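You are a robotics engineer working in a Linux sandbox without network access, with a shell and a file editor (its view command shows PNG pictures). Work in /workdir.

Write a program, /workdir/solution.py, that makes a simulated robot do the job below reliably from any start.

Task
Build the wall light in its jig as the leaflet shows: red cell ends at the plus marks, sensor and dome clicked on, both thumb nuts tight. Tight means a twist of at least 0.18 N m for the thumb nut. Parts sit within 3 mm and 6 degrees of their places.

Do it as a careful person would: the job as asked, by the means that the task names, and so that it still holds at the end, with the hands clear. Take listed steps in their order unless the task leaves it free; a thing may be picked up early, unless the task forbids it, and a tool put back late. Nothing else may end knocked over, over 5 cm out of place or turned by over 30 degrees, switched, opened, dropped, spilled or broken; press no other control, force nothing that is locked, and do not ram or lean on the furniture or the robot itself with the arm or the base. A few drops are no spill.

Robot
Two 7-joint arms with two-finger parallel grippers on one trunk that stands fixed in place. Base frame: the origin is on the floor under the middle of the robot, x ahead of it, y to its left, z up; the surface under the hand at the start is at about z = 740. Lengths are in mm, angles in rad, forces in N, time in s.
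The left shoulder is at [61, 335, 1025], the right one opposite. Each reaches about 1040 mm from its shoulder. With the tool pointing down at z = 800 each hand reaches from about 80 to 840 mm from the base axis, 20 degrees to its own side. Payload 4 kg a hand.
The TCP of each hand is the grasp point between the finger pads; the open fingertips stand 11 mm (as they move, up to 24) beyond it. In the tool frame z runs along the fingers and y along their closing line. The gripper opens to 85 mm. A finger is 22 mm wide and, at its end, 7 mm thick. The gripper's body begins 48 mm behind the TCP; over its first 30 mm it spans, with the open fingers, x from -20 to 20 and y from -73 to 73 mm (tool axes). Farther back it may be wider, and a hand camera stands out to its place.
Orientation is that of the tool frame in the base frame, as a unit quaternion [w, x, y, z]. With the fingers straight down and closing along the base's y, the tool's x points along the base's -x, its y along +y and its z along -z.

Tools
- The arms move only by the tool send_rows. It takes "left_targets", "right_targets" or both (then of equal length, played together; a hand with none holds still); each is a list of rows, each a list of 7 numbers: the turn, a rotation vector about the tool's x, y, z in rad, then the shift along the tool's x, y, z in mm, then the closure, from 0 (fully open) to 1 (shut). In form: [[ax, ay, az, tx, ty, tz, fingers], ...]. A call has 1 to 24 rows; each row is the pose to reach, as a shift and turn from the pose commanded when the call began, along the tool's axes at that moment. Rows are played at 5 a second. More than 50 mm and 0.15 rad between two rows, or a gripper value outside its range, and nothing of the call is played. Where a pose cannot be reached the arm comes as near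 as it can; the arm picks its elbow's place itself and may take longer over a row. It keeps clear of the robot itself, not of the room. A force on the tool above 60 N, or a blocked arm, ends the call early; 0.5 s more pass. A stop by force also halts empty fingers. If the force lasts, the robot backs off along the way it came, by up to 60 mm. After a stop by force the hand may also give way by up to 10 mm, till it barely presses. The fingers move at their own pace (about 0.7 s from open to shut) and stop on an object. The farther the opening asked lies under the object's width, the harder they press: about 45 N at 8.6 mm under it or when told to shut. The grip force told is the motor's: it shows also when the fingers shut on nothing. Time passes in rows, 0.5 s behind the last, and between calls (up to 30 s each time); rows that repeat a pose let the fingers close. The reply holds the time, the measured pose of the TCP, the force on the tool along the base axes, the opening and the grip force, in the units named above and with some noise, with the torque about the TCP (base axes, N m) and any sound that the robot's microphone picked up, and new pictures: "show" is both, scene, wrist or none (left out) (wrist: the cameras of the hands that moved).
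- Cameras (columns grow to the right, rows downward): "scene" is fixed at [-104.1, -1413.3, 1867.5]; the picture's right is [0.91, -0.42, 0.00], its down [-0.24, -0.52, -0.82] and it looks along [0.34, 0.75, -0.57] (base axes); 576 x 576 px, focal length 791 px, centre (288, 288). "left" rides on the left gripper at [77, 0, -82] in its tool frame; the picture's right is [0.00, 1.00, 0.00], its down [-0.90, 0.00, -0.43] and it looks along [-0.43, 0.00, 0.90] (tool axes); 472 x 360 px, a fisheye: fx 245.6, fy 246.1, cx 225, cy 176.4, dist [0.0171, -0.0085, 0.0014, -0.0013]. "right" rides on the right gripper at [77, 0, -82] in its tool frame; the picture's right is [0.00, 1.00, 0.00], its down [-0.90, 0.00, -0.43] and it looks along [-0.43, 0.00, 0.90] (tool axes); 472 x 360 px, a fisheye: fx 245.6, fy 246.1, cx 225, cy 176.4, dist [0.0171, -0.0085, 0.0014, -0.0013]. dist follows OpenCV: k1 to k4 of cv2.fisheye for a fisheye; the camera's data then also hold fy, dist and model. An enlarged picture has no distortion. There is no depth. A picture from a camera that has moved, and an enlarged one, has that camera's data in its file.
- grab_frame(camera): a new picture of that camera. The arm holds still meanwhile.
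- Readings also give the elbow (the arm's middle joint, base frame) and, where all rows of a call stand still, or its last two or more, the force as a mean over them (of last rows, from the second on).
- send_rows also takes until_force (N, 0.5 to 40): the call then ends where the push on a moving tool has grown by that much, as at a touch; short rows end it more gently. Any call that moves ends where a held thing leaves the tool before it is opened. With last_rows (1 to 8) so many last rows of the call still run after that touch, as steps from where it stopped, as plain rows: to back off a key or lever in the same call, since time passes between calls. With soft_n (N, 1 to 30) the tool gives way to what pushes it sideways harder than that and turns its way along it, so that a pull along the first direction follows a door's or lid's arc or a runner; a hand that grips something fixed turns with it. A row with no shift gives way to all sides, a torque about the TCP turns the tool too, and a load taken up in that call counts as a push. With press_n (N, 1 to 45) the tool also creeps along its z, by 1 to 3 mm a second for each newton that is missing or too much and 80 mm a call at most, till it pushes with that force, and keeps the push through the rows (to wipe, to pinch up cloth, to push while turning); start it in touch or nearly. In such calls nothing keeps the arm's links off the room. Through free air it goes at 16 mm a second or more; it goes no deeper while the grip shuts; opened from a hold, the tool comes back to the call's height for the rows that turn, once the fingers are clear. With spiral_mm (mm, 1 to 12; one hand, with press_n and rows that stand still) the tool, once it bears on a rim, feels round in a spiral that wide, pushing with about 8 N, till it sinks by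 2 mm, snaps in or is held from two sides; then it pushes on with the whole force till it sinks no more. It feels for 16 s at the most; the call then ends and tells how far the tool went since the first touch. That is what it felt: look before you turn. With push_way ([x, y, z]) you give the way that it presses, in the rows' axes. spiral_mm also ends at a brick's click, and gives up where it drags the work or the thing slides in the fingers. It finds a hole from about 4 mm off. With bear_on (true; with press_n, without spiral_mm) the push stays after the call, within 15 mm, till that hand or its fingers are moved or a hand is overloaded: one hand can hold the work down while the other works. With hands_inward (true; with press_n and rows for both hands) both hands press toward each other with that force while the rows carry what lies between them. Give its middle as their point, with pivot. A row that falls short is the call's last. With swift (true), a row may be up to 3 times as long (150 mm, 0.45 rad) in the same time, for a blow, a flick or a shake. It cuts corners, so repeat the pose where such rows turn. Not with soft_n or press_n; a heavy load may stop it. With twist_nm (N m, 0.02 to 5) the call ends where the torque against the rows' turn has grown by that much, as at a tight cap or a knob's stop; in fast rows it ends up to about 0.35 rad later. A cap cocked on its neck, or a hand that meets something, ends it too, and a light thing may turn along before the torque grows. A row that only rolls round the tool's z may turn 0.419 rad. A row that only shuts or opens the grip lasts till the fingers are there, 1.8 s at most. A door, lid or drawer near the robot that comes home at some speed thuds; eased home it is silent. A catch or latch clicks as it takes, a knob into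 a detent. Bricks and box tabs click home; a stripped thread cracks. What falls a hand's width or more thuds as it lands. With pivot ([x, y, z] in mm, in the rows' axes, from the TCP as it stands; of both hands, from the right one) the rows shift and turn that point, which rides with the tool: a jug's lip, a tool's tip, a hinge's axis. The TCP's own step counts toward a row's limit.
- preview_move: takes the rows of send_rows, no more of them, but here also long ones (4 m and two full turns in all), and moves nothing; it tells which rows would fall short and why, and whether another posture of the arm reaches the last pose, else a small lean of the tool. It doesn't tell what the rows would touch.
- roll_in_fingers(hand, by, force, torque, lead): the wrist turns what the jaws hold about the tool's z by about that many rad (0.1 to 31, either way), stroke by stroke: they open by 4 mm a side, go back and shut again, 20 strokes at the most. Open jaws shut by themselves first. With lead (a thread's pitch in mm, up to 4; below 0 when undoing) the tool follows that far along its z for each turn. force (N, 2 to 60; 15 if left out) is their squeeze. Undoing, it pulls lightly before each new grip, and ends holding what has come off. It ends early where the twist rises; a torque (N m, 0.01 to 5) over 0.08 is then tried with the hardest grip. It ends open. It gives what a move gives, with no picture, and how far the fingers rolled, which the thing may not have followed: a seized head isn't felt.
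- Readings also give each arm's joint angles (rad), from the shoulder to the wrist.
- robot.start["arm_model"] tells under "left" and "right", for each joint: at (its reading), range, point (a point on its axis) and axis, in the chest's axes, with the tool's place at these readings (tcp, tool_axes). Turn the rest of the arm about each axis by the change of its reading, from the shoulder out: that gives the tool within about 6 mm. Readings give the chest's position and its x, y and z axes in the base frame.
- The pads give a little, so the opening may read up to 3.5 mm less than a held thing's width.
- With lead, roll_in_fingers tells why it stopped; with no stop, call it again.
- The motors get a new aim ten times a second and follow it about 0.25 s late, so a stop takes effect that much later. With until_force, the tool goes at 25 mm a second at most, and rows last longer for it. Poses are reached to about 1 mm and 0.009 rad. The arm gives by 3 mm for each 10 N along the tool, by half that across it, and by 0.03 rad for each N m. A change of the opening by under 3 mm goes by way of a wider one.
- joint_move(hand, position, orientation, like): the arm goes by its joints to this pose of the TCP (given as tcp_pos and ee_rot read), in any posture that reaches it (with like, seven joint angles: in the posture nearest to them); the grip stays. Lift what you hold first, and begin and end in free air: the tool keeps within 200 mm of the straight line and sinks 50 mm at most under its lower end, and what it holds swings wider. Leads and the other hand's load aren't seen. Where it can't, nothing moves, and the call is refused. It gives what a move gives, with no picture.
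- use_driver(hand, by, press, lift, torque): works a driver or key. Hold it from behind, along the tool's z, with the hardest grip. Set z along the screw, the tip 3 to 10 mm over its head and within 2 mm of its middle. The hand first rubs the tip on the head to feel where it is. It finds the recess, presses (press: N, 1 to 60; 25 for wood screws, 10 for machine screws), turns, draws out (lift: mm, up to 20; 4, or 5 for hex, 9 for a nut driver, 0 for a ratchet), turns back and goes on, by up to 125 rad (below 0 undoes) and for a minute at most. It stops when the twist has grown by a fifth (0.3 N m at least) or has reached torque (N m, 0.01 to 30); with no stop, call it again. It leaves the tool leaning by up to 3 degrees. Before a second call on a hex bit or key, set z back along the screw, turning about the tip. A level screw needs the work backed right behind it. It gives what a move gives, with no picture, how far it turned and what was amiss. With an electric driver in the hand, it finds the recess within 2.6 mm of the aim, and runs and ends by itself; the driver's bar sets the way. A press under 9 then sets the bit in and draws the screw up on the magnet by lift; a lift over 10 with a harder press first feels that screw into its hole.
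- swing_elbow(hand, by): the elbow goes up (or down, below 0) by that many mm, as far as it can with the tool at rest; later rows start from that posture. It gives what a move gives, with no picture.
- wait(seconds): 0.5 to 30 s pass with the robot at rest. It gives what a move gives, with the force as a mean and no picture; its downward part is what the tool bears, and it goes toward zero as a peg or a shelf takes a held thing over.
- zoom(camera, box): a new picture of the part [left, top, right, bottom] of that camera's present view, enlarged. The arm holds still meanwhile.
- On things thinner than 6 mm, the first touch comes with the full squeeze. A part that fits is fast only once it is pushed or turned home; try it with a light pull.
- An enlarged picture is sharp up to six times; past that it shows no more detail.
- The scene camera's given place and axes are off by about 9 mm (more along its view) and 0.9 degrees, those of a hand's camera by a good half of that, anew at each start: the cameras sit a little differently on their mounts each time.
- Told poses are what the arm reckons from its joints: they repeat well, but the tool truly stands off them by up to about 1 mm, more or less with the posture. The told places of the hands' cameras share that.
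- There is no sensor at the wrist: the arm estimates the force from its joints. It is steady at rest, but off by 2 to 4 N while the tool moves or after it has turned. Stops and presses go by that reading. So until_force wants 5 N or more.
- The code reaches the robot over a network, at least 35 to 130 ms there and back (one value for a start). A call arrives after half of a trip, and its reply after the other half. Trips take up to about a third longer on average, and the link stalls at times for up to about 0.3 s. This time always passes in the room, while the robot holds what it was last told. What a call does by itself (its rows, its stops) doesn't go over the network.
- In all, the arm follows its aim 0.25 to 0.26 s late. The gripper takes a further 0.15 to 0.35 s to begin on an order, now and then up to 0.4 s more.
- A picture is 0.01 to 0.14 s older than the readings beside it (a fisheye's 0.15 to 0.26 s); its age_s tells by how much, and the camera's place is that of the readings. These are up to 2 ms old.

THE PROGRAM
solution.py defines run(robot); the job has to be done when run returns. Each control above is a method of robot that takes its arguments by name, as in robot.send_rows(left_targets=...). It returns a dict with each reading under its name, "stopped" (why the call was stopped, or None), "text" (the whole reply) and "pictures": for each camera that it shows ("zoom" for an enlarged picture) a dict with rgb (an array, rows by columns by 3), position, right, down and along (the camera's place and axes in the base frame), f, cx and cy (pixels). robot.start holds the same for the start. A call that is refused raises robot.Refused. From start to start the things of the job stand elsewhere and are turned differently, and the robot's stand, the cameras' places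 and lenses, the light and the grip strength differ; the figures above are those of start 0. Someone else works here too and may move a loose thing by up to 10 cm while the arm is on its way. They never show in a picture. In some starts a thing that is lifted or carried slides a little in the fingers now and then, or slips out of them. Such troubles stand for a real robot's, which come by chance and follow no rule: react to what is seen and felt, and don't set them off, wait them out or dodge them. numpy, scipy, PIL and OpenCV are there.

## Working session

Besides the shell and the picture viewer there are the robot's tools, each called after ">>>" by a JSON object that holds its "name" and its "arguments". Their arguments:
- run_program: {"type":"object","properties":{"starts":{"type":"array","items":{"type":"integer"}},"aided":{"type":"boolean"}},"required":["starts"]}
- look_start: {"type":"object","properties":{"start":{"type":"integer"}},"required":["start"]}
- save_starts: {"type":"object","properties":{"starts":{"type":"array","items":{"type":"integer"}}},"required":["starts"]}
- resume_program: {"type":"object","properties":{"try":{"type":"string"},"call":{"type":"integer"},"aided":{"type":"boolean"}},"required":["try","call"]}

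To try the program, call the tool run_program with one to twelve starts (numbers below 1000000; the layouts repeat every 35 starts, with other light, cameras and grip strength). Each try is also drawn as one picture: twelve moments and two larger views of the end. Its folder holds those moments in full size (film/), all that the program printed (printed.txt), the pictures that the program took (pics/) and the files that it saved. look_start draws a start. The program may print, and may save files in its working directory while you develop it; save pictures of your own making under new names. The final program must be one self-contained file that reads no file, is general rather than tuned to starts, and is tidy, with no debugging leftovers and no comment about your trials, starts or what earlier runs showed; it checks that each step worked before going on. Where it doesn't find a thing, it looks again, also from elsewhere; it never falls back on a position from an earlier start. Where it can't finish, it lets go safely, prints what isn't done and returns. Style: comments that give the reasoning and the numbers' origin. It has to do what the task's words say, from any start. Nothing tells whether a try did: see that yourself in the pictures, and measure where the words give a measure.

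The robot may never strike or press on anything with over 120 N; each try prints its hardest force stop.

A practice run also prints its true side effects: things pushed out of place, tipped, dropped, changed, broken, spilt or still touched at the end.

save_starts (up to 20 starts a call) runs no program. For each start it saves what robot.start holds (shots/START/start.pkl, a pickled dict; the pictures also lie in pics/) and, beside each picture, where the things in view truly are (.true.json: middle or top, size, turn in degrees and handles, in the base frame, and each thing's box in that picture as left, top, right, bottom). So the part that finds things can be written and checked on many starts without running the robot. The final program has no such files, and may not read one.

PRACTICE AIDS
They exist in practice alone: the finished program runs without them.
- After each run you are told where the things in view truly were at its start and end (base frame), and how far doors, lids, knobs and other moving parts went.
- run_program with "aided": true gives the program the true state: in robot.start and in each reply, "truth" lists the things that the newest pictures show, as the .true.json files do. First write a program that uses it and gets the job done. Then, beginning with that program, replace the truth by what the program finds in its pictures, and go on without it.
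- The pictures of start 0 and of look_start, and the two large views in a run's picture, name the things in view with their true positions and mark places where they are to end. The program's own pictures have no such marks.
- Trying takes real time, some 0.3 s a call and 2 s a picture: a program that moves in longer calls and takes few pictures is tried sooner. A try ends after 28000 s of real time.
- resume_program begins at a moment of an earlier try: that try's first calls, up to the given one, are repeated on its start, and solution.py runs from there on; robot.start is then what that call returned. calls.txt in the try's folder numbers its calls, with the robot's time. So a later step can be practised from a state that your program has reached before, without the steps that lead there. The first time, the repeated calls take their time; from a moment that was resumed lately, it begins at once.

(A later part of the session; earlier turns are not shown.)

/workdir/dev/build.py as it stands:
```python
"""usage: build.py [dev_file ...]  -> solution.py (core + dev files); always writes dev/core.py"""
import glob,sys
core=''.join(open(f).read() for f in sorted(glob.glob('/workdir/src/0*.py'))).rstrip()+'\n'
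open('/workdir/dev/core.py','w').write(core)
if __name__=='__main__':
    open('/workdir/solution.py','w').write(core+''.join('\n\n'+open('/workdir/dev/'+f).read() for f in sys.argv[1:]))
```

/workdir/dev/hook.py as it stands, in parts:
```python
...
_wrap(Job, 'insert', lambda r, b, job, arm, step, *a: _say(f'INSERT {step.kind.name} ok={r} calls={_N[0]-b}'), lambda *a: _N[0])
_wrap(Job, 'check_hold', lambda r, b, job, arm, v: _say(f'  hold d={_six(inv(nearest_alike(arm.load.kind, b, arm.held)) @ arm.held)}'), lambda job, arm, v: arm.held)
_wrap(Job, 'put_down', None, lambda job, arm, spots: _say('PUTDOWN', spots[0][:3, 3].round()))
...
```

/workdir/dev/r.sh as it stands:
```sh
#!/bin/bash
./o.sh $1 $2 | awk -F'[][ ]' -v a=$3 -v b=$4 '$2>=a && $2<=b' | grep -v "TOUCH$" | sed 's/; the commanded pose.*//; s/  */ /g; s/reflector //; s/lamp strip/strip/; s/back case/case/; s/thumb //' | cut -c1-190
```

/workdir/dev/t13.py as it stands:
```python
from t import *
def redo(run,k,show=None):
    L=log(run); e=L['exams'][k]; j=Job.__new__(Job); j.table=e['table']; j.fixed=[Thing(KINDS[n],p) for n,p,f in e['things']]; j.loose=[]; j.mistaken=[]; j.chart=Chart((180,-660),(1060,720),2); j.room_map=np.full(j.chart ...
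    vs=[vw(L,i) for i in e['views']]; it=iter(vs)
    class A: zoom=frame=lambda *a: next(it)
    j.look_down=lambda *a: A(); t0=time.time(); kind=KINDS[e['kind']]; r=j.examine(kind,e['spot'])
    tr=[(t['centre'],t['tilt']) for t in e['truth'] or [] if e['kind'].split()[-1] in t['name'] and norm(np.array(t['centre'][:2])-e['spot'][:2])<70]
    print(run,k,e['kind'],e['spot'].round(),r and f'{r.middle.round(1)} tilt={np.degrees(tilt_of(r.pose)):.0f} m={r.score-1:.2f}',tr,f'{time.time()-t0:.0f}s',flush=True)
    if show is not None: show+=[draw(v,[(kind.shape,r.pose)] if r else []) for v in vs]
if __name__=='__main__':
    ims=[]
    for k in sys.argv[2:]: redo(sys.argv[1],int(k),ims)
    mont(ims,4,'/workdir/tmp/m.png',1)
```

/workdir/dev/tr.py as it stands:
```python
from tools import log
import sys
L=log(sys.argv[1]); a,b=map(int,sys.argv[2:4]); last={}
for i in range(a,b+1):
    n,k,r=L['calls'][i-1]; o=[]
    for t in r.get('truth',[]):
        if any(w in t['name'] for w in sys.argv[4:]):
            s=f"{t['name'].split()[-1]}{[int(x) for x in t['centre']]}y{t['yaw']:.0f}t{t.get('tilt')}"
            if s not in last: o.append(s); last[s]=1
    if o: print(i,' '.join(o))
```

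```bash
cd /workdir/dev; sed -i "s/lambda r, b, job, arm, v: _say(f'  hold/lambda r, b, job, arm, *a: _say(f'  hold/; s/lambda job, arm, v: arm.held/lambda job, arm, *a: arm.held/" hook.py; for s in 34 6 9; do ./r.sh 023 $s 5 13 | grep -v -E "SURVEY|STEP" | cut -c1-170; python tr.py 023_start$s 5 15 case; done; ./r.sh 020 34 5 13 | grep -v -E "SURVEY|STEP" | cut -c1-120; python t13.py 023_start9 0 1
```

```text
[5 6] PICK case [697. 220. 771.] tilt=0 left cost=1.6 open=72 lean=[-0. -0. 0.] yaw=-88
[8 21] fit#0 v10 case m=0.49 d=[ 0. -0.8 -0.32] [0 1 3] z=739.7
[9 21] fit#1 v10 case m=0.49 d=[-0.08 -0.3 0.39] [0 0 1] z=739.7
[10 25] lowered err=[ 0.4 -0.4 0.1] [ 0 -1 -2] F=[1.6 1.1 2. ]
[12 27] fit#2 v12 case m=0.54 d=[-0.19 -0.09 -0.5 ] [1 3 0] z=739.5
[12 27] gripped w=54.0 dheld=[-0.21 -0.1 -0.37] [0 3 2] F=[0.5 1.2 2.4]
[13 29] > send_rows {} stopped in row 8 (left hand): the held thing left the tool
[13 29] PRINT Trying again: the case left the fingers on the way.
5 case[696, 221, 771]y-88t0
13 case[695, 221, 771]y-87t0
== 6
[5 7] PICK case [633. 238. 771.] tilt=0 left cost=0.5 open=72 lean=[-0. -0. 0.] yaw=-90
[8 23] fit#0 v10 case m=0.52 d=[-0.02 -0.36 0.95] [0 1 1] z=740.9
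[9 23] fit#1 v10 case m=0.49 d=[-0.02 -0.43 -0.16] [0 1 1] z=740.5
[10 27] lowered err=[0.3 0.1 0.3] [ 4 2 -1] F=[ 1.1 -0.7 1.1]
[12 28] fit#2 v12 case m=0.57 d=[0.07 0.07 0.41] [-1 4 0] z=740.4
[12 28] gripped w=54.1 dheld=[-0.42 0.08 -0.47] [1 8 1] F=[ 0.2 -1.5 1.4]
[13 31] > send_rows {} stopped in row 7 (left hand): the held thing left the tool
[13 31] PRINT Trying again: the case left the fingers on the way.
5 case[632, 238, 771]y-90t0
13 case[634, 238, 771]y-90t0
== 9
[5 6] PICK case [812. 326. 771.] tilt=0 left cost=4.6 open=72 lean=[-0. -6. 0.] yaw=-1
[8 22] fit#0 v10 case m=0.43 d=[-0.65 0.92 0.61] [0 2 4] z=740.6
[9 22] fit#1 v10 case m=0.42 d=[-0.3 -0.08 0.18] [0 1 1] z=740.5
[10 26] lowered err=[ 0.2 -0.1 0.3] [-3 3 -1] F=[-0.4 -0.8 -1.1]
[12 28] fit#2 v12 case m=0.52 d=[ 0.57 -0.18 0.42] [-1 3 -1] z=740.4
[12 28] gripped w=54.0 dheld=[ 0.08 -0.03 -0.73] [ 3 -1 0] F=[-0.3 -2.1 -1. ]
[13 33] > send_rows {} stopped in row 19 (left hand): the held thing left the tool
[13 33] PRINT Trying again: the case left the fingers on the way.
5 case[811, 327, 771]y0t0
11 case[811, 327, 771]y-1t0
13 case[645, 97, 781]y-61t2
14 case[645, 97, 781]y-61t3
[5 6] PICK case [696. 219. 769.] tilt=0 left cost=1.6 open=72 lean=[-0. -0. 0.] yaw=-88
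[8 23] fit#0 v10 case m=1.98 d=[-0.64 0.35 0.46] [ 0 -1 1] z=739.2
[9 27] lowered err=[ 0.1 -0.3 0.1] [ 1 0 -4] F=[-1.8 -0.3 -0.5]
[11 28] fit#1 v11 case m=2.23 d=[-0.2 -0.09 -0.22] [0 2 0] z=739.0
[11 28] gripped w=54.0 dheld=[-0.54 -0.03 -0.37] [3 1 3] F=[-1.7 -0.7 -1.3]
023_start9 0 back case [704.  42. 748.] None [] 18s
023_start9 1 back case [632. 136. 748.] None [([645.0, 97.0, 781.0], 3)] 19s
```

View /workdir/tmp/m.png

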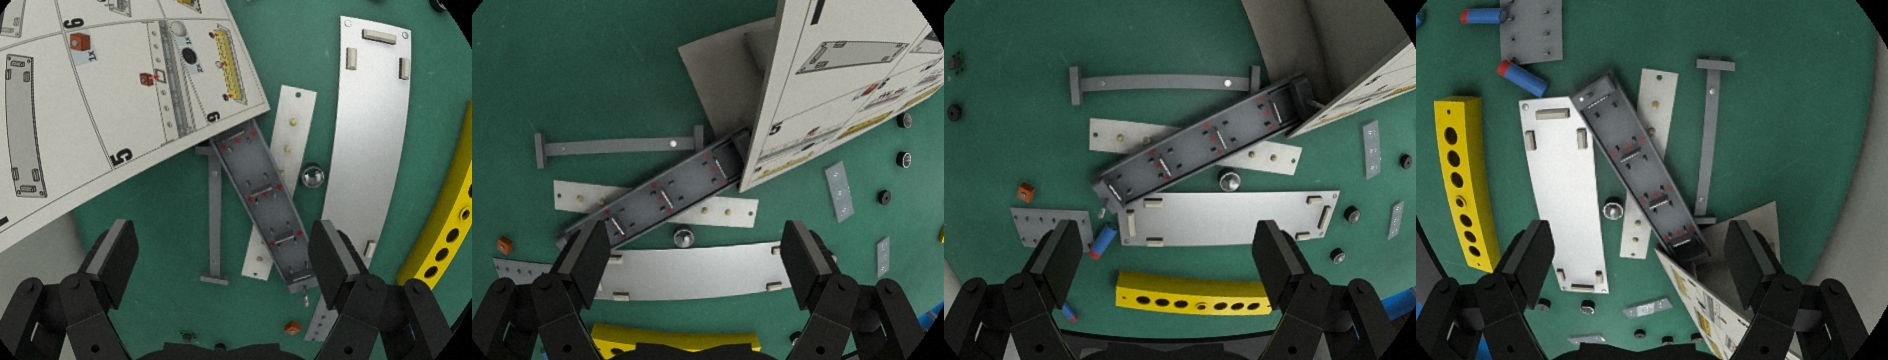

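```bash
cd /workdir/dev; python build.py hook.py fast.py; wc -l ../src/*.py ../solution.py; cat hook.py; cat fast.py; cat ed.py; cat s.sh r.sh
```

```text
   191 ../src/01_geometry.py
   174 ../src/02_parts.py
   195 ../src/03_vision.py
   206 ../src/04_find.py
   234 ../src/05_arm.py
   182 ../src/06_plan.py
   207 ../src/07_bench.py
   369 ../src/08_job.py
  1843 ../solution.py
  3601 total
# ======== development logging (not part of the final program)
import pickle as _pk, time as _time, traceback as _tb, builtins as _bi, os as _os
np.set_printoptions(suppress=True, precision=2, linewidth=220)
_out = open('out.txt', 'w'); _V = []; _F = []; _N = [0, 0.0]; _R = []
def _say(*a): _bi.print(f'[{_N[0]} {_N[1]:.0f}]', *a, file=_out, flush=True)
def print(*a): _say('PRINT', *a)
def _six(T): return f'{T[:3,3].round(2)} {(turn_of(T)*1000).round().astype(int)}'
class _Robot:
    def __init__(s, r): s._r = r; s.start = r.start; s.Refused = r.Refused
    def __getattr__(s, n):
        f = getattr(s._r, n)
        def g(**k):
            _N[0] += 1; r = f(**k); _R.append((n, k, r)); _N[1] = r.get('time', _N[1]) or _N[1]
            ex = [l for l in r['text'].split('\n') if l and not l.startswith(('time', 'left_', 'right_', 'chest', 'left joints allow', 'right joints allow'))]
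            if ex and n not in ('zoom', 'grab_frame') and not k.get('show'): _say('   >', n, {a: b for a, b in k.items() if 'targets' not in a and a != 'push_way'}, ' / '.join(ex)[:400])
            return r
        return g
def _wrap(obj, name, after=None, before=None):
    f = obj[name] if isinstance(obj, dict) else getattr(obj, name, None)
    if f is None: return
    def g(*a, **k):
        b = before(*a, **k) if before else None
        r = f(*a, **k)
        if after: after(r, b, *a, **k)
        return r
    obj.__setitem__(name, g) if isinstance(obj, dict) else setattr(obj, name, g)
def _view(v, b, arm, pic): v.id = len(_V); _V.append(dict(pic=pic, hand=v.hand, width=v.width, mount=arm.mount, side=arm.side, call=_N[0]))
_wrap(Arm, 'view', _view)
def _state(job): return [(t.kind.name, t.pose, t in job.fixed) for t in job.fixed + job.loose]
def _meas(r, g, job, view, thing, spread, spans=None):
    _F.append(dict(view=view.id, kind=thing.kind.name, guess=g, at=r[0], match=r[1], spread=spread, spans=spans, others=[(t.kind.name, t.pose) for t in job.fixed + job.loose if t is not thing]))
    _say(f'  fit#{len(_F)-1} v{view.id} {thing.kind.name} m={r[1]:.2f} d={_six(inv(g) @ r[0])} z={r[0][2,3]:.1f}')
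_wrap(Job, 'measure', _meas, lambda job, view, thing, *a, **k: thing.pose)
_wrap(Job, 'pick', lambda r, b, job, t, p: _say(f'  gripped w={p.arm.width} dheld={_six(inv(p.hold.held) @ p.arm.held)} F={p.arm.force}'))
_wrap(Job, 'inspect', None, lambda job, t, p: _say(f'PICK {t.kind.name} {t.middle.round()} tilt={np.degrees(tilt_of(t.pose)):.0f} {p.arm.side} cost={p.cost:.1f} open={p.opening:.0f} lean={np.degrees(lean_and_yaw(inv(p.hold.held))[0]).round()} yaw={np.degrees(lean_and_yaw(p.hand)[1]):.0f}'))
_wrap(Job, 'survey', lambda r, b, job: (_say('SURVEY', round(job.table, 1), ' '.join(f'{t.kind.name.split()[-1]}({t.middle[0]:.0f},{t.middle[1]:.0f}){t.score:.1f}' for t in job.fixed + job.loose))))
_wrap(Arm, 'lower', lambda r, b, arm, goal, *a, **k: _say(f'  lowered err={(arm.pose[:3,3]-goal[:3,3]).round(1)} {(turn_of(arm.pose @ inv(goal))*1000).round().astype(int)} F={arm.force}'))
_wrap(Arm, 'roll', lambda r, b, arm, *a, **k: _say(f'  rolled d={(arm.pose[:3,3]-b).round(1)} F={arm.force} T={_R[-1][2][arm.side+"_torque"]}'), lambda arm, *a, **k: arm.pose[:3, 3])
_wrap(Job, 'insert', lambda r, b, job, arm, step, *a: _say(f'INSERT {step.kind.name} ok={r} calls={_N[0]-b}'), lambda *a: _N[0])
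_wrap(Job, 'check_hold', lambda r, b, job, arm, *a: _say(f'  hold d={_six(inv(nearest_alike(arm.load.kind, b, arm.held)) @ arm.held)}'), lambda job, arm, *a: arm.held)
_wrap(Job, 'put_down', None, lambda job, arm, spots: _say('PUTDOWN', spots[0][:3, 3].round()))
_wrap(Job, 'look_at_seat', lambda r, b, job, arm, t, step: _say(f'SEAT {t.kind.name} shows={r} sits={job.sits(t, step)} off={_six(inv(nearest_alike(t.kind, job.seat(step), t.pose)) @ t.pose)}'))
_X = []
def _exam(r, b, job, kind, spot):
    _X.append(dict(views=[len(_V) - 2, len(_V) - 1], kind=kind.name, spot=spot, things=_state(job), table=job.table, at=r and r.pose, truth=_R[-1][2].get('truth')))
    _say(f'EXAMINE#{len(_X)-1} v{len(_V)-1} {kind.name} {spot.round()} ->', r and f'{r.middle.round(1)} tilt={np.degrees(tilt_of(r.pose)):.0f} m={r.score-1:.2f}', f'cpu={_time.process_time()-b:.0f}')
_wrap(Job, 'examine', _exam, lambda *a: _time.process_time())
_S = {}; _ALL = list(STEPS)
def _snap(job, step, *a):
    k = _ALL.index(step); things = job.fixed + job.loose
    _say(f'STEP {k} {step.kind.name}')
    _S[_N[0]] = dict(things=_state(job), scores=[t.score for t in things], done={_ALL.index(s): things.index(t) for s, t in job.done.items()}, clicks=job.call.clicks, tight=[_ALL.index(s) for s in job.tight], arms=[(a.mount, a.asked) for a in job.arms], table=job.table, room=job.room_map)
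_wrap(Job, 'attempt', None, _snap)
_wrap(Arm, 'lift_elbow', lambda r, b, arm: _N[0] > b[0] and _say('  elbow', b[1], '->', arm.elbow), lambda arm: (_N[0], arm.elbow))
RESUME = None  # (run, call number in out.txt)
def _restore(job, snap):
    kinds = {k.name: k for k in KIT}
    job.table, job.room_map, job.call.clicks, job.tight = snap['table'], snap['room'], snap['clicks'], {_ALL[k] for k in snap['tight']}
    for a, s in zip(job.arms, snap['arms']): a.mount, a.asked = s
    for (n, p, fx), sc in zip(snap['things'], snap['scores']): (job.fixed if fx else job.loose).append(Thing(kinds[n], p, sc))
    job.done = {_ALL[k]: job.fixed[i] for k, i in snap['done'].items()}
_run = run
def run(robot):
    t0 = _time.time()
    try:
        if RESUME:
            Job.survey = lambda job: _restore(job, _pk.load(open(f'/workdir/runs/{RESUME[0]}/log.pkl', 'rb'))['snaps'][RESUME[1]])
        _run(_Robot(robot))
    except Exception:
        _say(_tb.format_exc())
    finally:
        _say('END real', round(_time.time() - t0), 'cpu', round(_time.process_time())); _pk.dump(dict(views=_V, fits=_F, snaps=_S, calls=_R, start=robot.start, exams=_X), open('log.pkl', 'wb'))
_wrap(Job, 'register', lambda r, b, job, v, spot, part: _say(f'  reg v{v.id} err={(apply(r, spot) - spot).round(1)} {yaw_of(r)*1000:.0f} m={_LAST[0]:.2f}'))
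_LAST = [0]
_wrap(globals(), 'fit', lambda r, b, *a, **k: _LAST.__setitem__(0, r[1]))
_wrap(Job, 'see_seat', lambda r, b, job, v, step, part: _say(f'  carrier d={_six(inv(b) @ job.seat(step))} m={_LAST[0]:.2f}'), lambda job, v, step, part: job.seat(step))
# dev only: leave the nuts on their studs unscrewed
def _screw(job, arm, step): arm.load = None; job.tight.add(step)
Job.screw = _screw
_seat = Job.seat
Job.seat = lambda job, step: raised(_seat(job, step), 5.2 * (step in job.tight))
import glob
def sub(n,*pairs):
    p=glob.glob(f'/workdir/src/0{n}_*.py')[0] if isinstance(n,int) else n; s=open(p).read()
    for a,b in zip(pairs[::2],pairs[1::2]):
        assert s.count(a)==1,(n,s.count(a),a); s=s.replace(a,b)
    open(p,'w').write(s)
def between(n,a,b,new):
    p=glob.glob(f'/workdir/src/0{n}_*.py')[0]; s=open(p).read()
    assert s.count(a)==1,(n,a); i=s.index(a); j=s.index(b,i+1) if b else len(s)
    open(p,'w').write(s[:i]+new+s[j:])
#!/bin/bash
for d in /workdir/runs/$1_start*; do echo "== ${d##*start}"; grep -E 'PRINT|EXAMINE|PUTDOWN|END|Error|sits=False|ok=False|calls=([5-9]|[1-9][0-9])|FAULT|thud|pop|crack' $d/out.txt | sed 's/; the commanded pose.*//' | cut -c1-${3:-170} | head -${2:-25}; done
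#!/bin/bash
./o.sh $1 $2 | awk -F'[][ ]' -v a=$3 -v b=$4 '$2>=a && $2<=b' | grep -v "TOUCH$" | sed 's/; the commanded pose.*//; s/  */ /g; s/reflector //; s/lamp strip/strip/; s/back case/case/; s/thumb //' | cut -c1-190
```

```bash
cd /workdir/src; cat 01_*.py 02_*.py
```

```text
"""Build the sensor wall light in its jig, in the order of the leaflet.

Every part has a model of its edges. The hand cameras first find the parts by colour and outline,
then the model is fitted to a close-up: before the grip, in the hand above the seat, and in the seat
after letting go. Lengths are in mm, angles in rad, forces in N; a pose is a 4 x 4 matrix.
"""
import contextlib
import functools
import itertools
import re
import typing

import cv2
import numpy as np
from numpy.linalg import inv, norm
from scipy import ndimage, sparse
from scipy.spatial import cKDTree
from scipy.spatial.transform import Rotation

UP = np.array([0.0, 0.0, 1.0])


# ---------------------------------------------------------------------------------------- geometry

def pose(shift=(0, 0, 0), turn=(0, 0, 0)):
    """A pose from a position and a rotation, which is a vector or a matrix."""
    turn = np.array(turn, float)
    T = np.eye(4)
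    T[:3, :3] = turn if turn.ndim == 2 else cv2.Rodrigues(turn)[0]
    T[:3, 3] = shift
    return T


def flat(x=0.0, y=0.0, z=0.0, yaw=0.0):
    return pose((x, y, z), (0, 0, yaw))


def nudge(six):
    return pose(six[:3], six[3:6])


def raised(T, height):
    return flat(z=height) @ T


def apply(T, points):
    """Points carried by a pose, or by each of a stack of poses."""
    points = np.asarray(points, float)
    if T.ndim == 2:
        return points @ T[:3, :3].T + T[:3, 3]
    return points @ T[:, :3, :3].transpose(0, 2, 1) + T[:, None, :3, 3]


def unit(v):
    return v / (norm(v, axis=-1, keepdims=True) + 1e-12)


def wrap(angle, period=2 * np.pi):
    return (angle + period / 2) % period - period / 2


def turn_of(T):
    return Rotation.from_matrix(T[:3, :3]).as_rotvec()


def swing(a, b):
    """The shortest turn that takes direction a to direction b."""
    axis = np.cross(a, b)
    return unit(axis) * np.arctan2(norm(axis), np.dot(a, b))


def yaw_of(T):
    return np.arctan2(T[1, 0], T[0, 0])


def tilt_of(T):
    return np.arccos(np.clip(T[2, 2], -1, 1))


def close(a, b, distance, angle):
    return norm(a[:3, 3] - b[:3, 3]) < distance and norm(turn_of(inv(a) @ b)) < angle


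def ramp(value, zero, one):
    return np.clip((value - zero) / (one - zero), 0, 1)


def rect(length, width, z, x=0.0, y=0.0):
    return np.array([[x + a * length / 2, y + b * width / 2, z] for a, b in ((1, -1), (1, 1), (-1, 1), (-1, -1))])


def disc(diameter, z, x=0.0, y=0.0, n=32):
    """A polygon whose sides touch the circle, since edges are sampled at the middle of the sides."""
    a = np.arange(n) * 2 * np.pi / n
    r = diameter / 2 / np.cos(np.pi / n)
    return np.c_[x + r * np.cos(a), y + r * np.sin(a), np.full(n, z)]


class Chart:
    """A grid over a part of the bench: rows run along x, columns along y."""

    def __init__(self, low, high, cell):
        self.low, self.cell = np.array(low[:2], float), cell
        self.size = tuple(4 * np.ceil((high[:2] - self.low) / cell / 4).astype(int))

    def points(self, z):
        return np.dstack([np.moveaxis(np.indices(self.size), 0, -1) * self.cell + self.low, np.full(self.size, z)])

    def fill(self, image, points, value):
        corners = ((points[:, :2] - self.low) / self.cell * 16)[:, ::-1].round().astype(np.int32)
        cv2.fillConvexPoly(image, cv2.convexHull(corners), float(value), shift=4)

    def read(self, image, points):
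        cells = np.clip(((points[..., :2] - self.low) / self.cell).round().astype(int), 0, np.array(self.size) - 1)
        return image[cells[..., 0], cells[..., 1]]


class Shape:
    """Convex solids, and points along their edges, each with the normals of the faces that meet there."""

    def __init__(self, step=1.0):
        self.step = step
        self.solids = []
        self.edges = np.zeros((0, 4, 3))  # point, tangent, normal, normal

    def _sample(self, lines):
        counts = np.clip(np.round(norm(lines[:, 1] - lines[:, 0], axis=1) / self.step), 1, 70).astype(int)
        share = np.concatenate([(np.arange(k) + 0.5) / k for k in counts])[:, None]
        a, b, first, second = np.repeat(lines, counts, 0).transpose(1, 0, 2)
        self.edges = np.r_[self.edges, np.stack([a + share * (b - a), unit(b - a), first, second], 1)]

    def loft(self, *rings, at=None, edges=True, solid=True):
        """Add the solid through these rings, which run anticlockwise and are listed from the bottom up."""
        here = np.array(rings) if at is None else apply(at, rings)
        after = np.roll(here, -1, 1)
        sides = unit(np.cross(after[:-1] - here[:-1], here[1:] - here[:-1]))
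        top = np.broadcast_to(unit(np.cross(here[0, 1] - here[0, 0], here[0, 2] - here[0, 1])), here[:1].shape)
        faces = np.concatenate([-top, sides, top])
        if edges:
            self._sample(np.stack([here, after, faces[:-1], faces[1:]], 2).reshape(-1, 4, 3))
            self._sample(np.stack([here[:-1], here[1:], sides, np.roll(sides, 1, 1)], 2).reshape(-1, 4, 3))
        if solid:
            normals = np.r_[faces[0, :1], sides.reshape(-1, 3), faces[-1, :1]]
            through = np.r_[here[0, :1], here[:-1].reshape(-1, 3), here[-1, :1]]
            self.solids.append((normals, (normals * through).sum(1), here.reshape(-1, 3)))
        return self

    def box(self, length, width, bottom, top, x=0.0, y=0.0, **how):
        return self.loft(rect(length, width, bottom, x, y), rect(length, width, top, x, y), **how)

    def lathe(self, *profile, x=0.0, n=32, **how):
        """Add a round solid; the profile lists (diameter, height)."""
        return self.loft(*[disc(d, z, x, n=n) for d, z in profile], **how)

    def mark(self, ring, at=np.eye(4)):
        """Add an outline that lies on a face: a hole or a print."""
        ring = apply(at, ring)
        up = np.broadcast_to(at[:3, 2], ring.shape)
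        self._sample(np.stack([ring, np.roll(ring, -1, 0), up, 0 * up], 1))
        return self

    def include(self, other, at):
        """Add another shape at a pose."""
        edges = other.edges @ at[:3, :3].T
        edges[:, 0] += at[:3, 3]
        self.edges = np.r_[self.edges, edges]
        for normals, offsets, corners in other.solids:
            turned = normals @ at[:3, :3].T
            self.solids.append((turned, offsets + turned @ at[:3, 3], apply(at, corners)))

    def hides(self, points, eye):
        """Which points lie behind one of the solids, seen from the eye."""
        way = unit(eye - points)
        hidden = np.zeros(len(points), bool)
        for normals, offsets, corners in self.solids:
            middle = corners.mean(0)
            near = np.flatnonzero((way @ (eye - middle)) ** 2
                                  > ((eye - middle) ** 2).sum() - ((corners - middle) ** 2).sum(1).max())
            rate = way[near] @ normals.T
            cut = (offsets - 0.05 - points[near] @ normals.T) / np.where(abs(rate) < 1e-9, 1e-9, rate)
            hidden[near] |= np.where(rate < 0, cut, 0).max(1, initial=0) < np.where(rate >= 0, cut, 1e9).min(1)
        return hidden

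    def outline(self, eye):
        """Points and tangents of the silhouettes and creases that the eye sees."""
        point, _, first, second = self.edges.transpose(1, 0, 2)
        a, b = ((eye - point) * first).sum(1) > 0, ((eye - point) * second).sum(1) > 0
        seen = self.edges[(a != b) | (a & ((first * second).sum(1) < 0.82)), :2]
        return seen[~self.hides(seen[:, 0], eye)]


# ------------------------------------------------------------------------------------------- parts
# All sizes are measured from close-ups. A part's frame lies in the middle of its underside, x along it.

BOTH = (1, -1)
STUDS = (127, -127)
LEDS = (96, 65, 34, -34, -65, -96)
BAYS = (55.5, -13.5, -82.5)


def jig_shape():
    shape = Shape(1.5).box(329, 88.7, -6, -0.6, edges=False).mark(rect(329, 88.7, -0.6))
    for a in BOTH:
        for length, width, x, y in [(10.3, 39.7, 145.5 * a, 0)] + [(23.7, 10.3, 114.8 * a, 32.7 * b) for b in BOTH]:
            shape.loft(rect(length, width, 0, x, y), rect(length, width, 7.85, x, y),
                       rect(length - 5.6, width - 5.6, 10.75, x, y))
        for b in BOTH:
            shape.mark(disc(8.4, 0.3, 155.5 * a, 35.9 * b, 16))
    return shape


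def rack_shape():
    shape = Shape(1.5).box(134, 80, 0, 4)
    for x, a, b in itertools.product((-44, 0, 44), BOTH, BOTH):
        shape.box(3, 6, 4, 12, x + 11.2 * a, 22 * b)
    return shape


def case_shape():
    """The board's bay and the plus marks are toward +x."""
    shape = Shape().box(279, 53, 0, 3.6, edges=False)
    for a, x in zip(BOTH, STUDS):
        shape.box(279.8, 2.8, 0.2, 11.4, y=25.5 * a).box(2.8, 48.2, 0.2, 11.4, 138.5 * a)
        shape.box(24.8, 2, 3.6, 9.7, 104.9, 19.55 * a)
        shape.loft(rect(17.7, 46.4, 3.6, x), rect(17.7, 46.4, 22.1, x), rect(13.1, 41.8, 25.1, x))
        shape.lathe((5, 25), (5, 46.5), x=x, n=16).lathe((5, 46.5), (5, 60.1), (3, 61.3), x=x, n=16)
    for x in (-116.9, -48, 20.9, 89.8):
        shape.box(2.7, 24.9, 3.6, 17.55, x)
    arm = np.array([[4.05, -1.25, 3.7], [4.05, 1.25, 3.7], [1.25, 1.25, 3.7]])
    plus = np.concatenate([apply(flat(yaw=k * np.pi / 2), arm) for k in range(4)])
    for x in BAYS:
        for a, b in itertools.product(BOTH, BOTH):
            shape.box(5.8, 2.8, 3.6, 12.9, x + 22 * a, 11.1 * b)
        for y in (-18.5, 0, 18.5):
            shape.mark(plus, flat(x + 27, y))
    return shape


def board_shape():
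    shape = Shape(0.7).box(25.5, 35.9, 0.1, 1.6).box(13.7, 13.7, 1.6, 18)
    for a, b in itertools.product(BOTH, BOTH):
        shape.box(5.9, 4, 1.6, 3, 6 * a, 13 * b)
    return shape


def cell_shape():
    """The red end is toward +x; as a solid of its own it gives an edge where the colour changes."""
    lying = pose((0, 0, 9), (0, np.pi / 2, 0))
    return (Shape().lathe((16.3, -32.4), (18.35, -31.9), (18.35, 20.35), at=lying)
            .lathe((18.4, 20.35), (18.4, 31.6), (16.7, 32.4), at=lying).mark(disc(6.4, 33.2, n=16), lying))


def strip_shape():
    shape = Shape().box(268.8, 40, 0, 1.6)
    for a, x in zip(BOTH, STUDS):
        shape.mark(disc(6.05, 1.6, x, n=16)).box(24.6, 1.8, 1.6, 4.8, y=11.4 * a).box(1.8, 24.6, 1.6, 4.8, 11.4 * a)
    for x in LEDS:
        shape.lathe((9.05, 1.6), (9.05, 2.9), (5.2, 6.15), x=x, n=24)
    return shape


def cup_shape():
    underside = pose(turn=(np.pi, 0, 0))
    return Shape().lathe((26.7, 0), (26.9, 16.1)).mark(disc(24.3, 16.1)).mark(disc(11, 0), underside)


def lens_shape():
    shape = Shape().box(91.9, 32.75, 8.6, 10.4)
    for x in (-31, 0, 31):
        shape.lathe((12, 0), (20, 8.6), x=x, n=12, edges=False)
    return shape


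def hood_shape():
    shape = Shape().box(280, 54, 0, 37).lathe((20.7, 37), (20.7, 39.85), (18.6, 40.9)).mark(disc(14.5, 40.9))
    for x in STUDS:
        shape.mark(disc(6.2, 37, x, n=16))
    for x in LEDS:
        shape.mark(disc(23.7, 37, x))
    return shape


def nut_shape():
    """The knob's side is fluted, so of the knob only the top has a clean rim."""
    return (Shape(0.7).lathe((13.5, 0), (13.5, 5)).lathe((25, 5), (24.05, 14.6), edges=False)
            .lathe((24.05, 14.4), (24.05, 14.6), solid=False).mark(disc(5.6, 14.6)))


def tip_reach(width):
    """How far the fingertips stand beyond the TCP: they ride on 57.5 mm links, at 11 mm when open."""
    return np.sqrt(57.5 ** 2 - (width / 2 - 5.5) ** 2) - 33


@functools.lru_cache(None)
def hand_shape(width):
    """What the gripper hides from its camera at this opening, in the tool frame and a little oversize."""
    inner, tip = width / 2 - 0.4, tip_reach(width)
    shape = Shape().box(62, 76, -110, -62, edges=False)
    for side in (flat(), flat(yaw=np.pi)):
        def section(depth, near, far, z):
            return rect(depth, far - near, z, y=(near + far) / 2)
        shape.loft(section(23, inner, inner + 7, tip - 38), section(23, inner, inner + 7, tip - 2), at=side, edges=False)
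        shape.loft(section(29, inner + 4, inner + 16, tip - 38), section(24, inner + 4, inner + 15, tip - 7),
                   at=side, edges=False)
        shape.loft(section(41, 5, 78, -85), section(41, inner, inner + 38, tip - 45),
                   section(41, inner, inner + 18, tip - 35), at=side, edges=False)
    return shape


# The side of the two shut pads that faces the camera: a mark whose place in the tool frame never changes.
PAD_SIDE = pose((11, 0, 4.5), (0, np.pi / 2, 0))
PADS = Shape(0.3).mark(rect(34, 11.31, 0)).mark(rect(34, 1.5, 0))
FINGERS = Shape(0.3).mark(np.array([(16.9, 11.8, 0), (-4, 12, 0), (-8.3, 9.8, 0), (-8.3, -9.8, 0), (-4, -12, 0), (16.9, -11.8, 0)]))


class Kind:
    """A sort of thing. `paint` lists (colour, outline) as it looks from above; `ways` is how many turns about
    z look alike, 0 for a round thing; `crisp` is the support that its edges get where they truly are."""

    def __init__(self, name, shape, paint, ways, crisp):
        self.name, self.shape, self.paint, self.ways, self.crisp = name, shape, paint, ways, crisp
        self.corners = np.concatenate([solid[2] for solid in shape.solids])
        self.radius = norm(self.corners[:, :2], axis=1).max()
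        self.height = self.corners[:, 2].max()


JIG = Kind('jig', jig_shape(), [('pale', rect(329, 88, 0))], 2, 0.35)
RACK = Kind('rack', rack_shape(), [('grey', rect(134, 80, 0))], 2, 0.3)
CASE = Kind('back case', case_shape(), [('grey', rect(280, 54, 0))], 1, 0.25)
BOARD = Kind('driver board', board_shape(), [('resin', rect(25, 35, 0)), ('grey', rect(14, 14, 0))], 2, 0.28)
CELL = Kind('cell', cell_shape(), [('blue', rect(53, 18, 0, -6)), ('red', rect(12, 18, 0, 26.5))], 1, 0.55)
STRIP = Kind('lamp strip', strip_shape(), [('white', rect(267, 40, 0))], 2, 0.35)
SENSOR = Kind('sensor', Shape(0.7).box(19.9, 19.9, 0.2, 14).lathe((8.6, 14), (8.6, 17.6)),
              [('orange', rect(20, 20, 0)), (None, disc(9, 0))], 4, 0.45)
CUP = Kind('reflector cup', cup_shape(), [('plain', disc(27, 0)), ('glitter', disc(15, 0))], 0, 0.52)
LENS = Kind('lens', lens_shape(), [('haze', rect(92, 33, 0))], 2, 0.6)
HOOD = Kind('hood', hood_shape(), [('yellow', rect(280, 54, 0))] + [(None, disc(24, 0, x)) for x in LEDS], 2, 0.45)
NUT = Kind('thumb nut', nut_shape(), [('black', disc(25, 0))], 0, 0.5)
DOME = Kind('dome', Shape(0.7).lathe((25.9, 0), (25.9, 9.3), (23.2, 13.9), (20.4, 15.9), (16, 17.3), (8, 18.8)),
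            [('pale', disc(24, 0))], 0, 0.64)
STUD = Kind('stud', Shape(0.3).lathe((5, 0), (5, 11.1), (3, 12.3)), [], 0, 0.4)  # what stands out of the hood

KIT = {JIG: 1, RACK: 1, CASE: 1, BOARD: 1, CELL: 3, STRIP: 1, SENSOR: 1, CUP: 6, LENS: 2, HOOD: 1, NUT: 2, DOME: 1}
RESTS_AT = {JIG: 5.8, STRIP: 12}  # above the bench: the jig's frame is on top of its plate, the strip lies on two rests


class Grip(typing.NamedTuple):
    """How a part is held: the fingers close along its y."""
    width: float
    middle: float  # height of the faces that the pads press on
    tips: float  # height of the fingertips, which must clear both the bench and the part's seat
    entry: float  # how far above its seat the part is clear of what guides it
    slide: float = 0  # how far off its middle it may be held
    roll: float = 0  # how far the hand may lean across the closing line before the higher finger misses it


GRIPS = {CASE: Grip(54, 6.5, 1.5, 11, 30, 0.07), BOARD: Grip(14, 12, 6, 21), CELL: Grip(18.2, 9, 3, 14, 5, 0.2),
         STRIP: Grip(40, 0.8, -9, 37, 30, 0.12), SENSOR: Grip(20, 10, 6, 3.5), CUP: Grip(26.8, 9, 3, 5),
         LENS: Grip(33, 9.5, 1, 8, 15, 0.15), HOOD: Grip(54, 27, 16, 50, 30, 0.2),
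         NUT: Grip(25.2, 9.5, 4, 13), DOME: Grip(25.8, 5, 2.3, 4)}
SOCKET = Grip(24.6, 3.2, 1.7, 37)  # the pads slide off the thin edge of a strip that lies flat on the mat
STUD_BLOCK = Grip(19, 17, 13, 0)  # a case that lies too far out is fetched nearer by one of these,
RAKE = Grip(25, 9.5, 2.5, 0)  # and such a lens is drawn nearer with the open fingers
```

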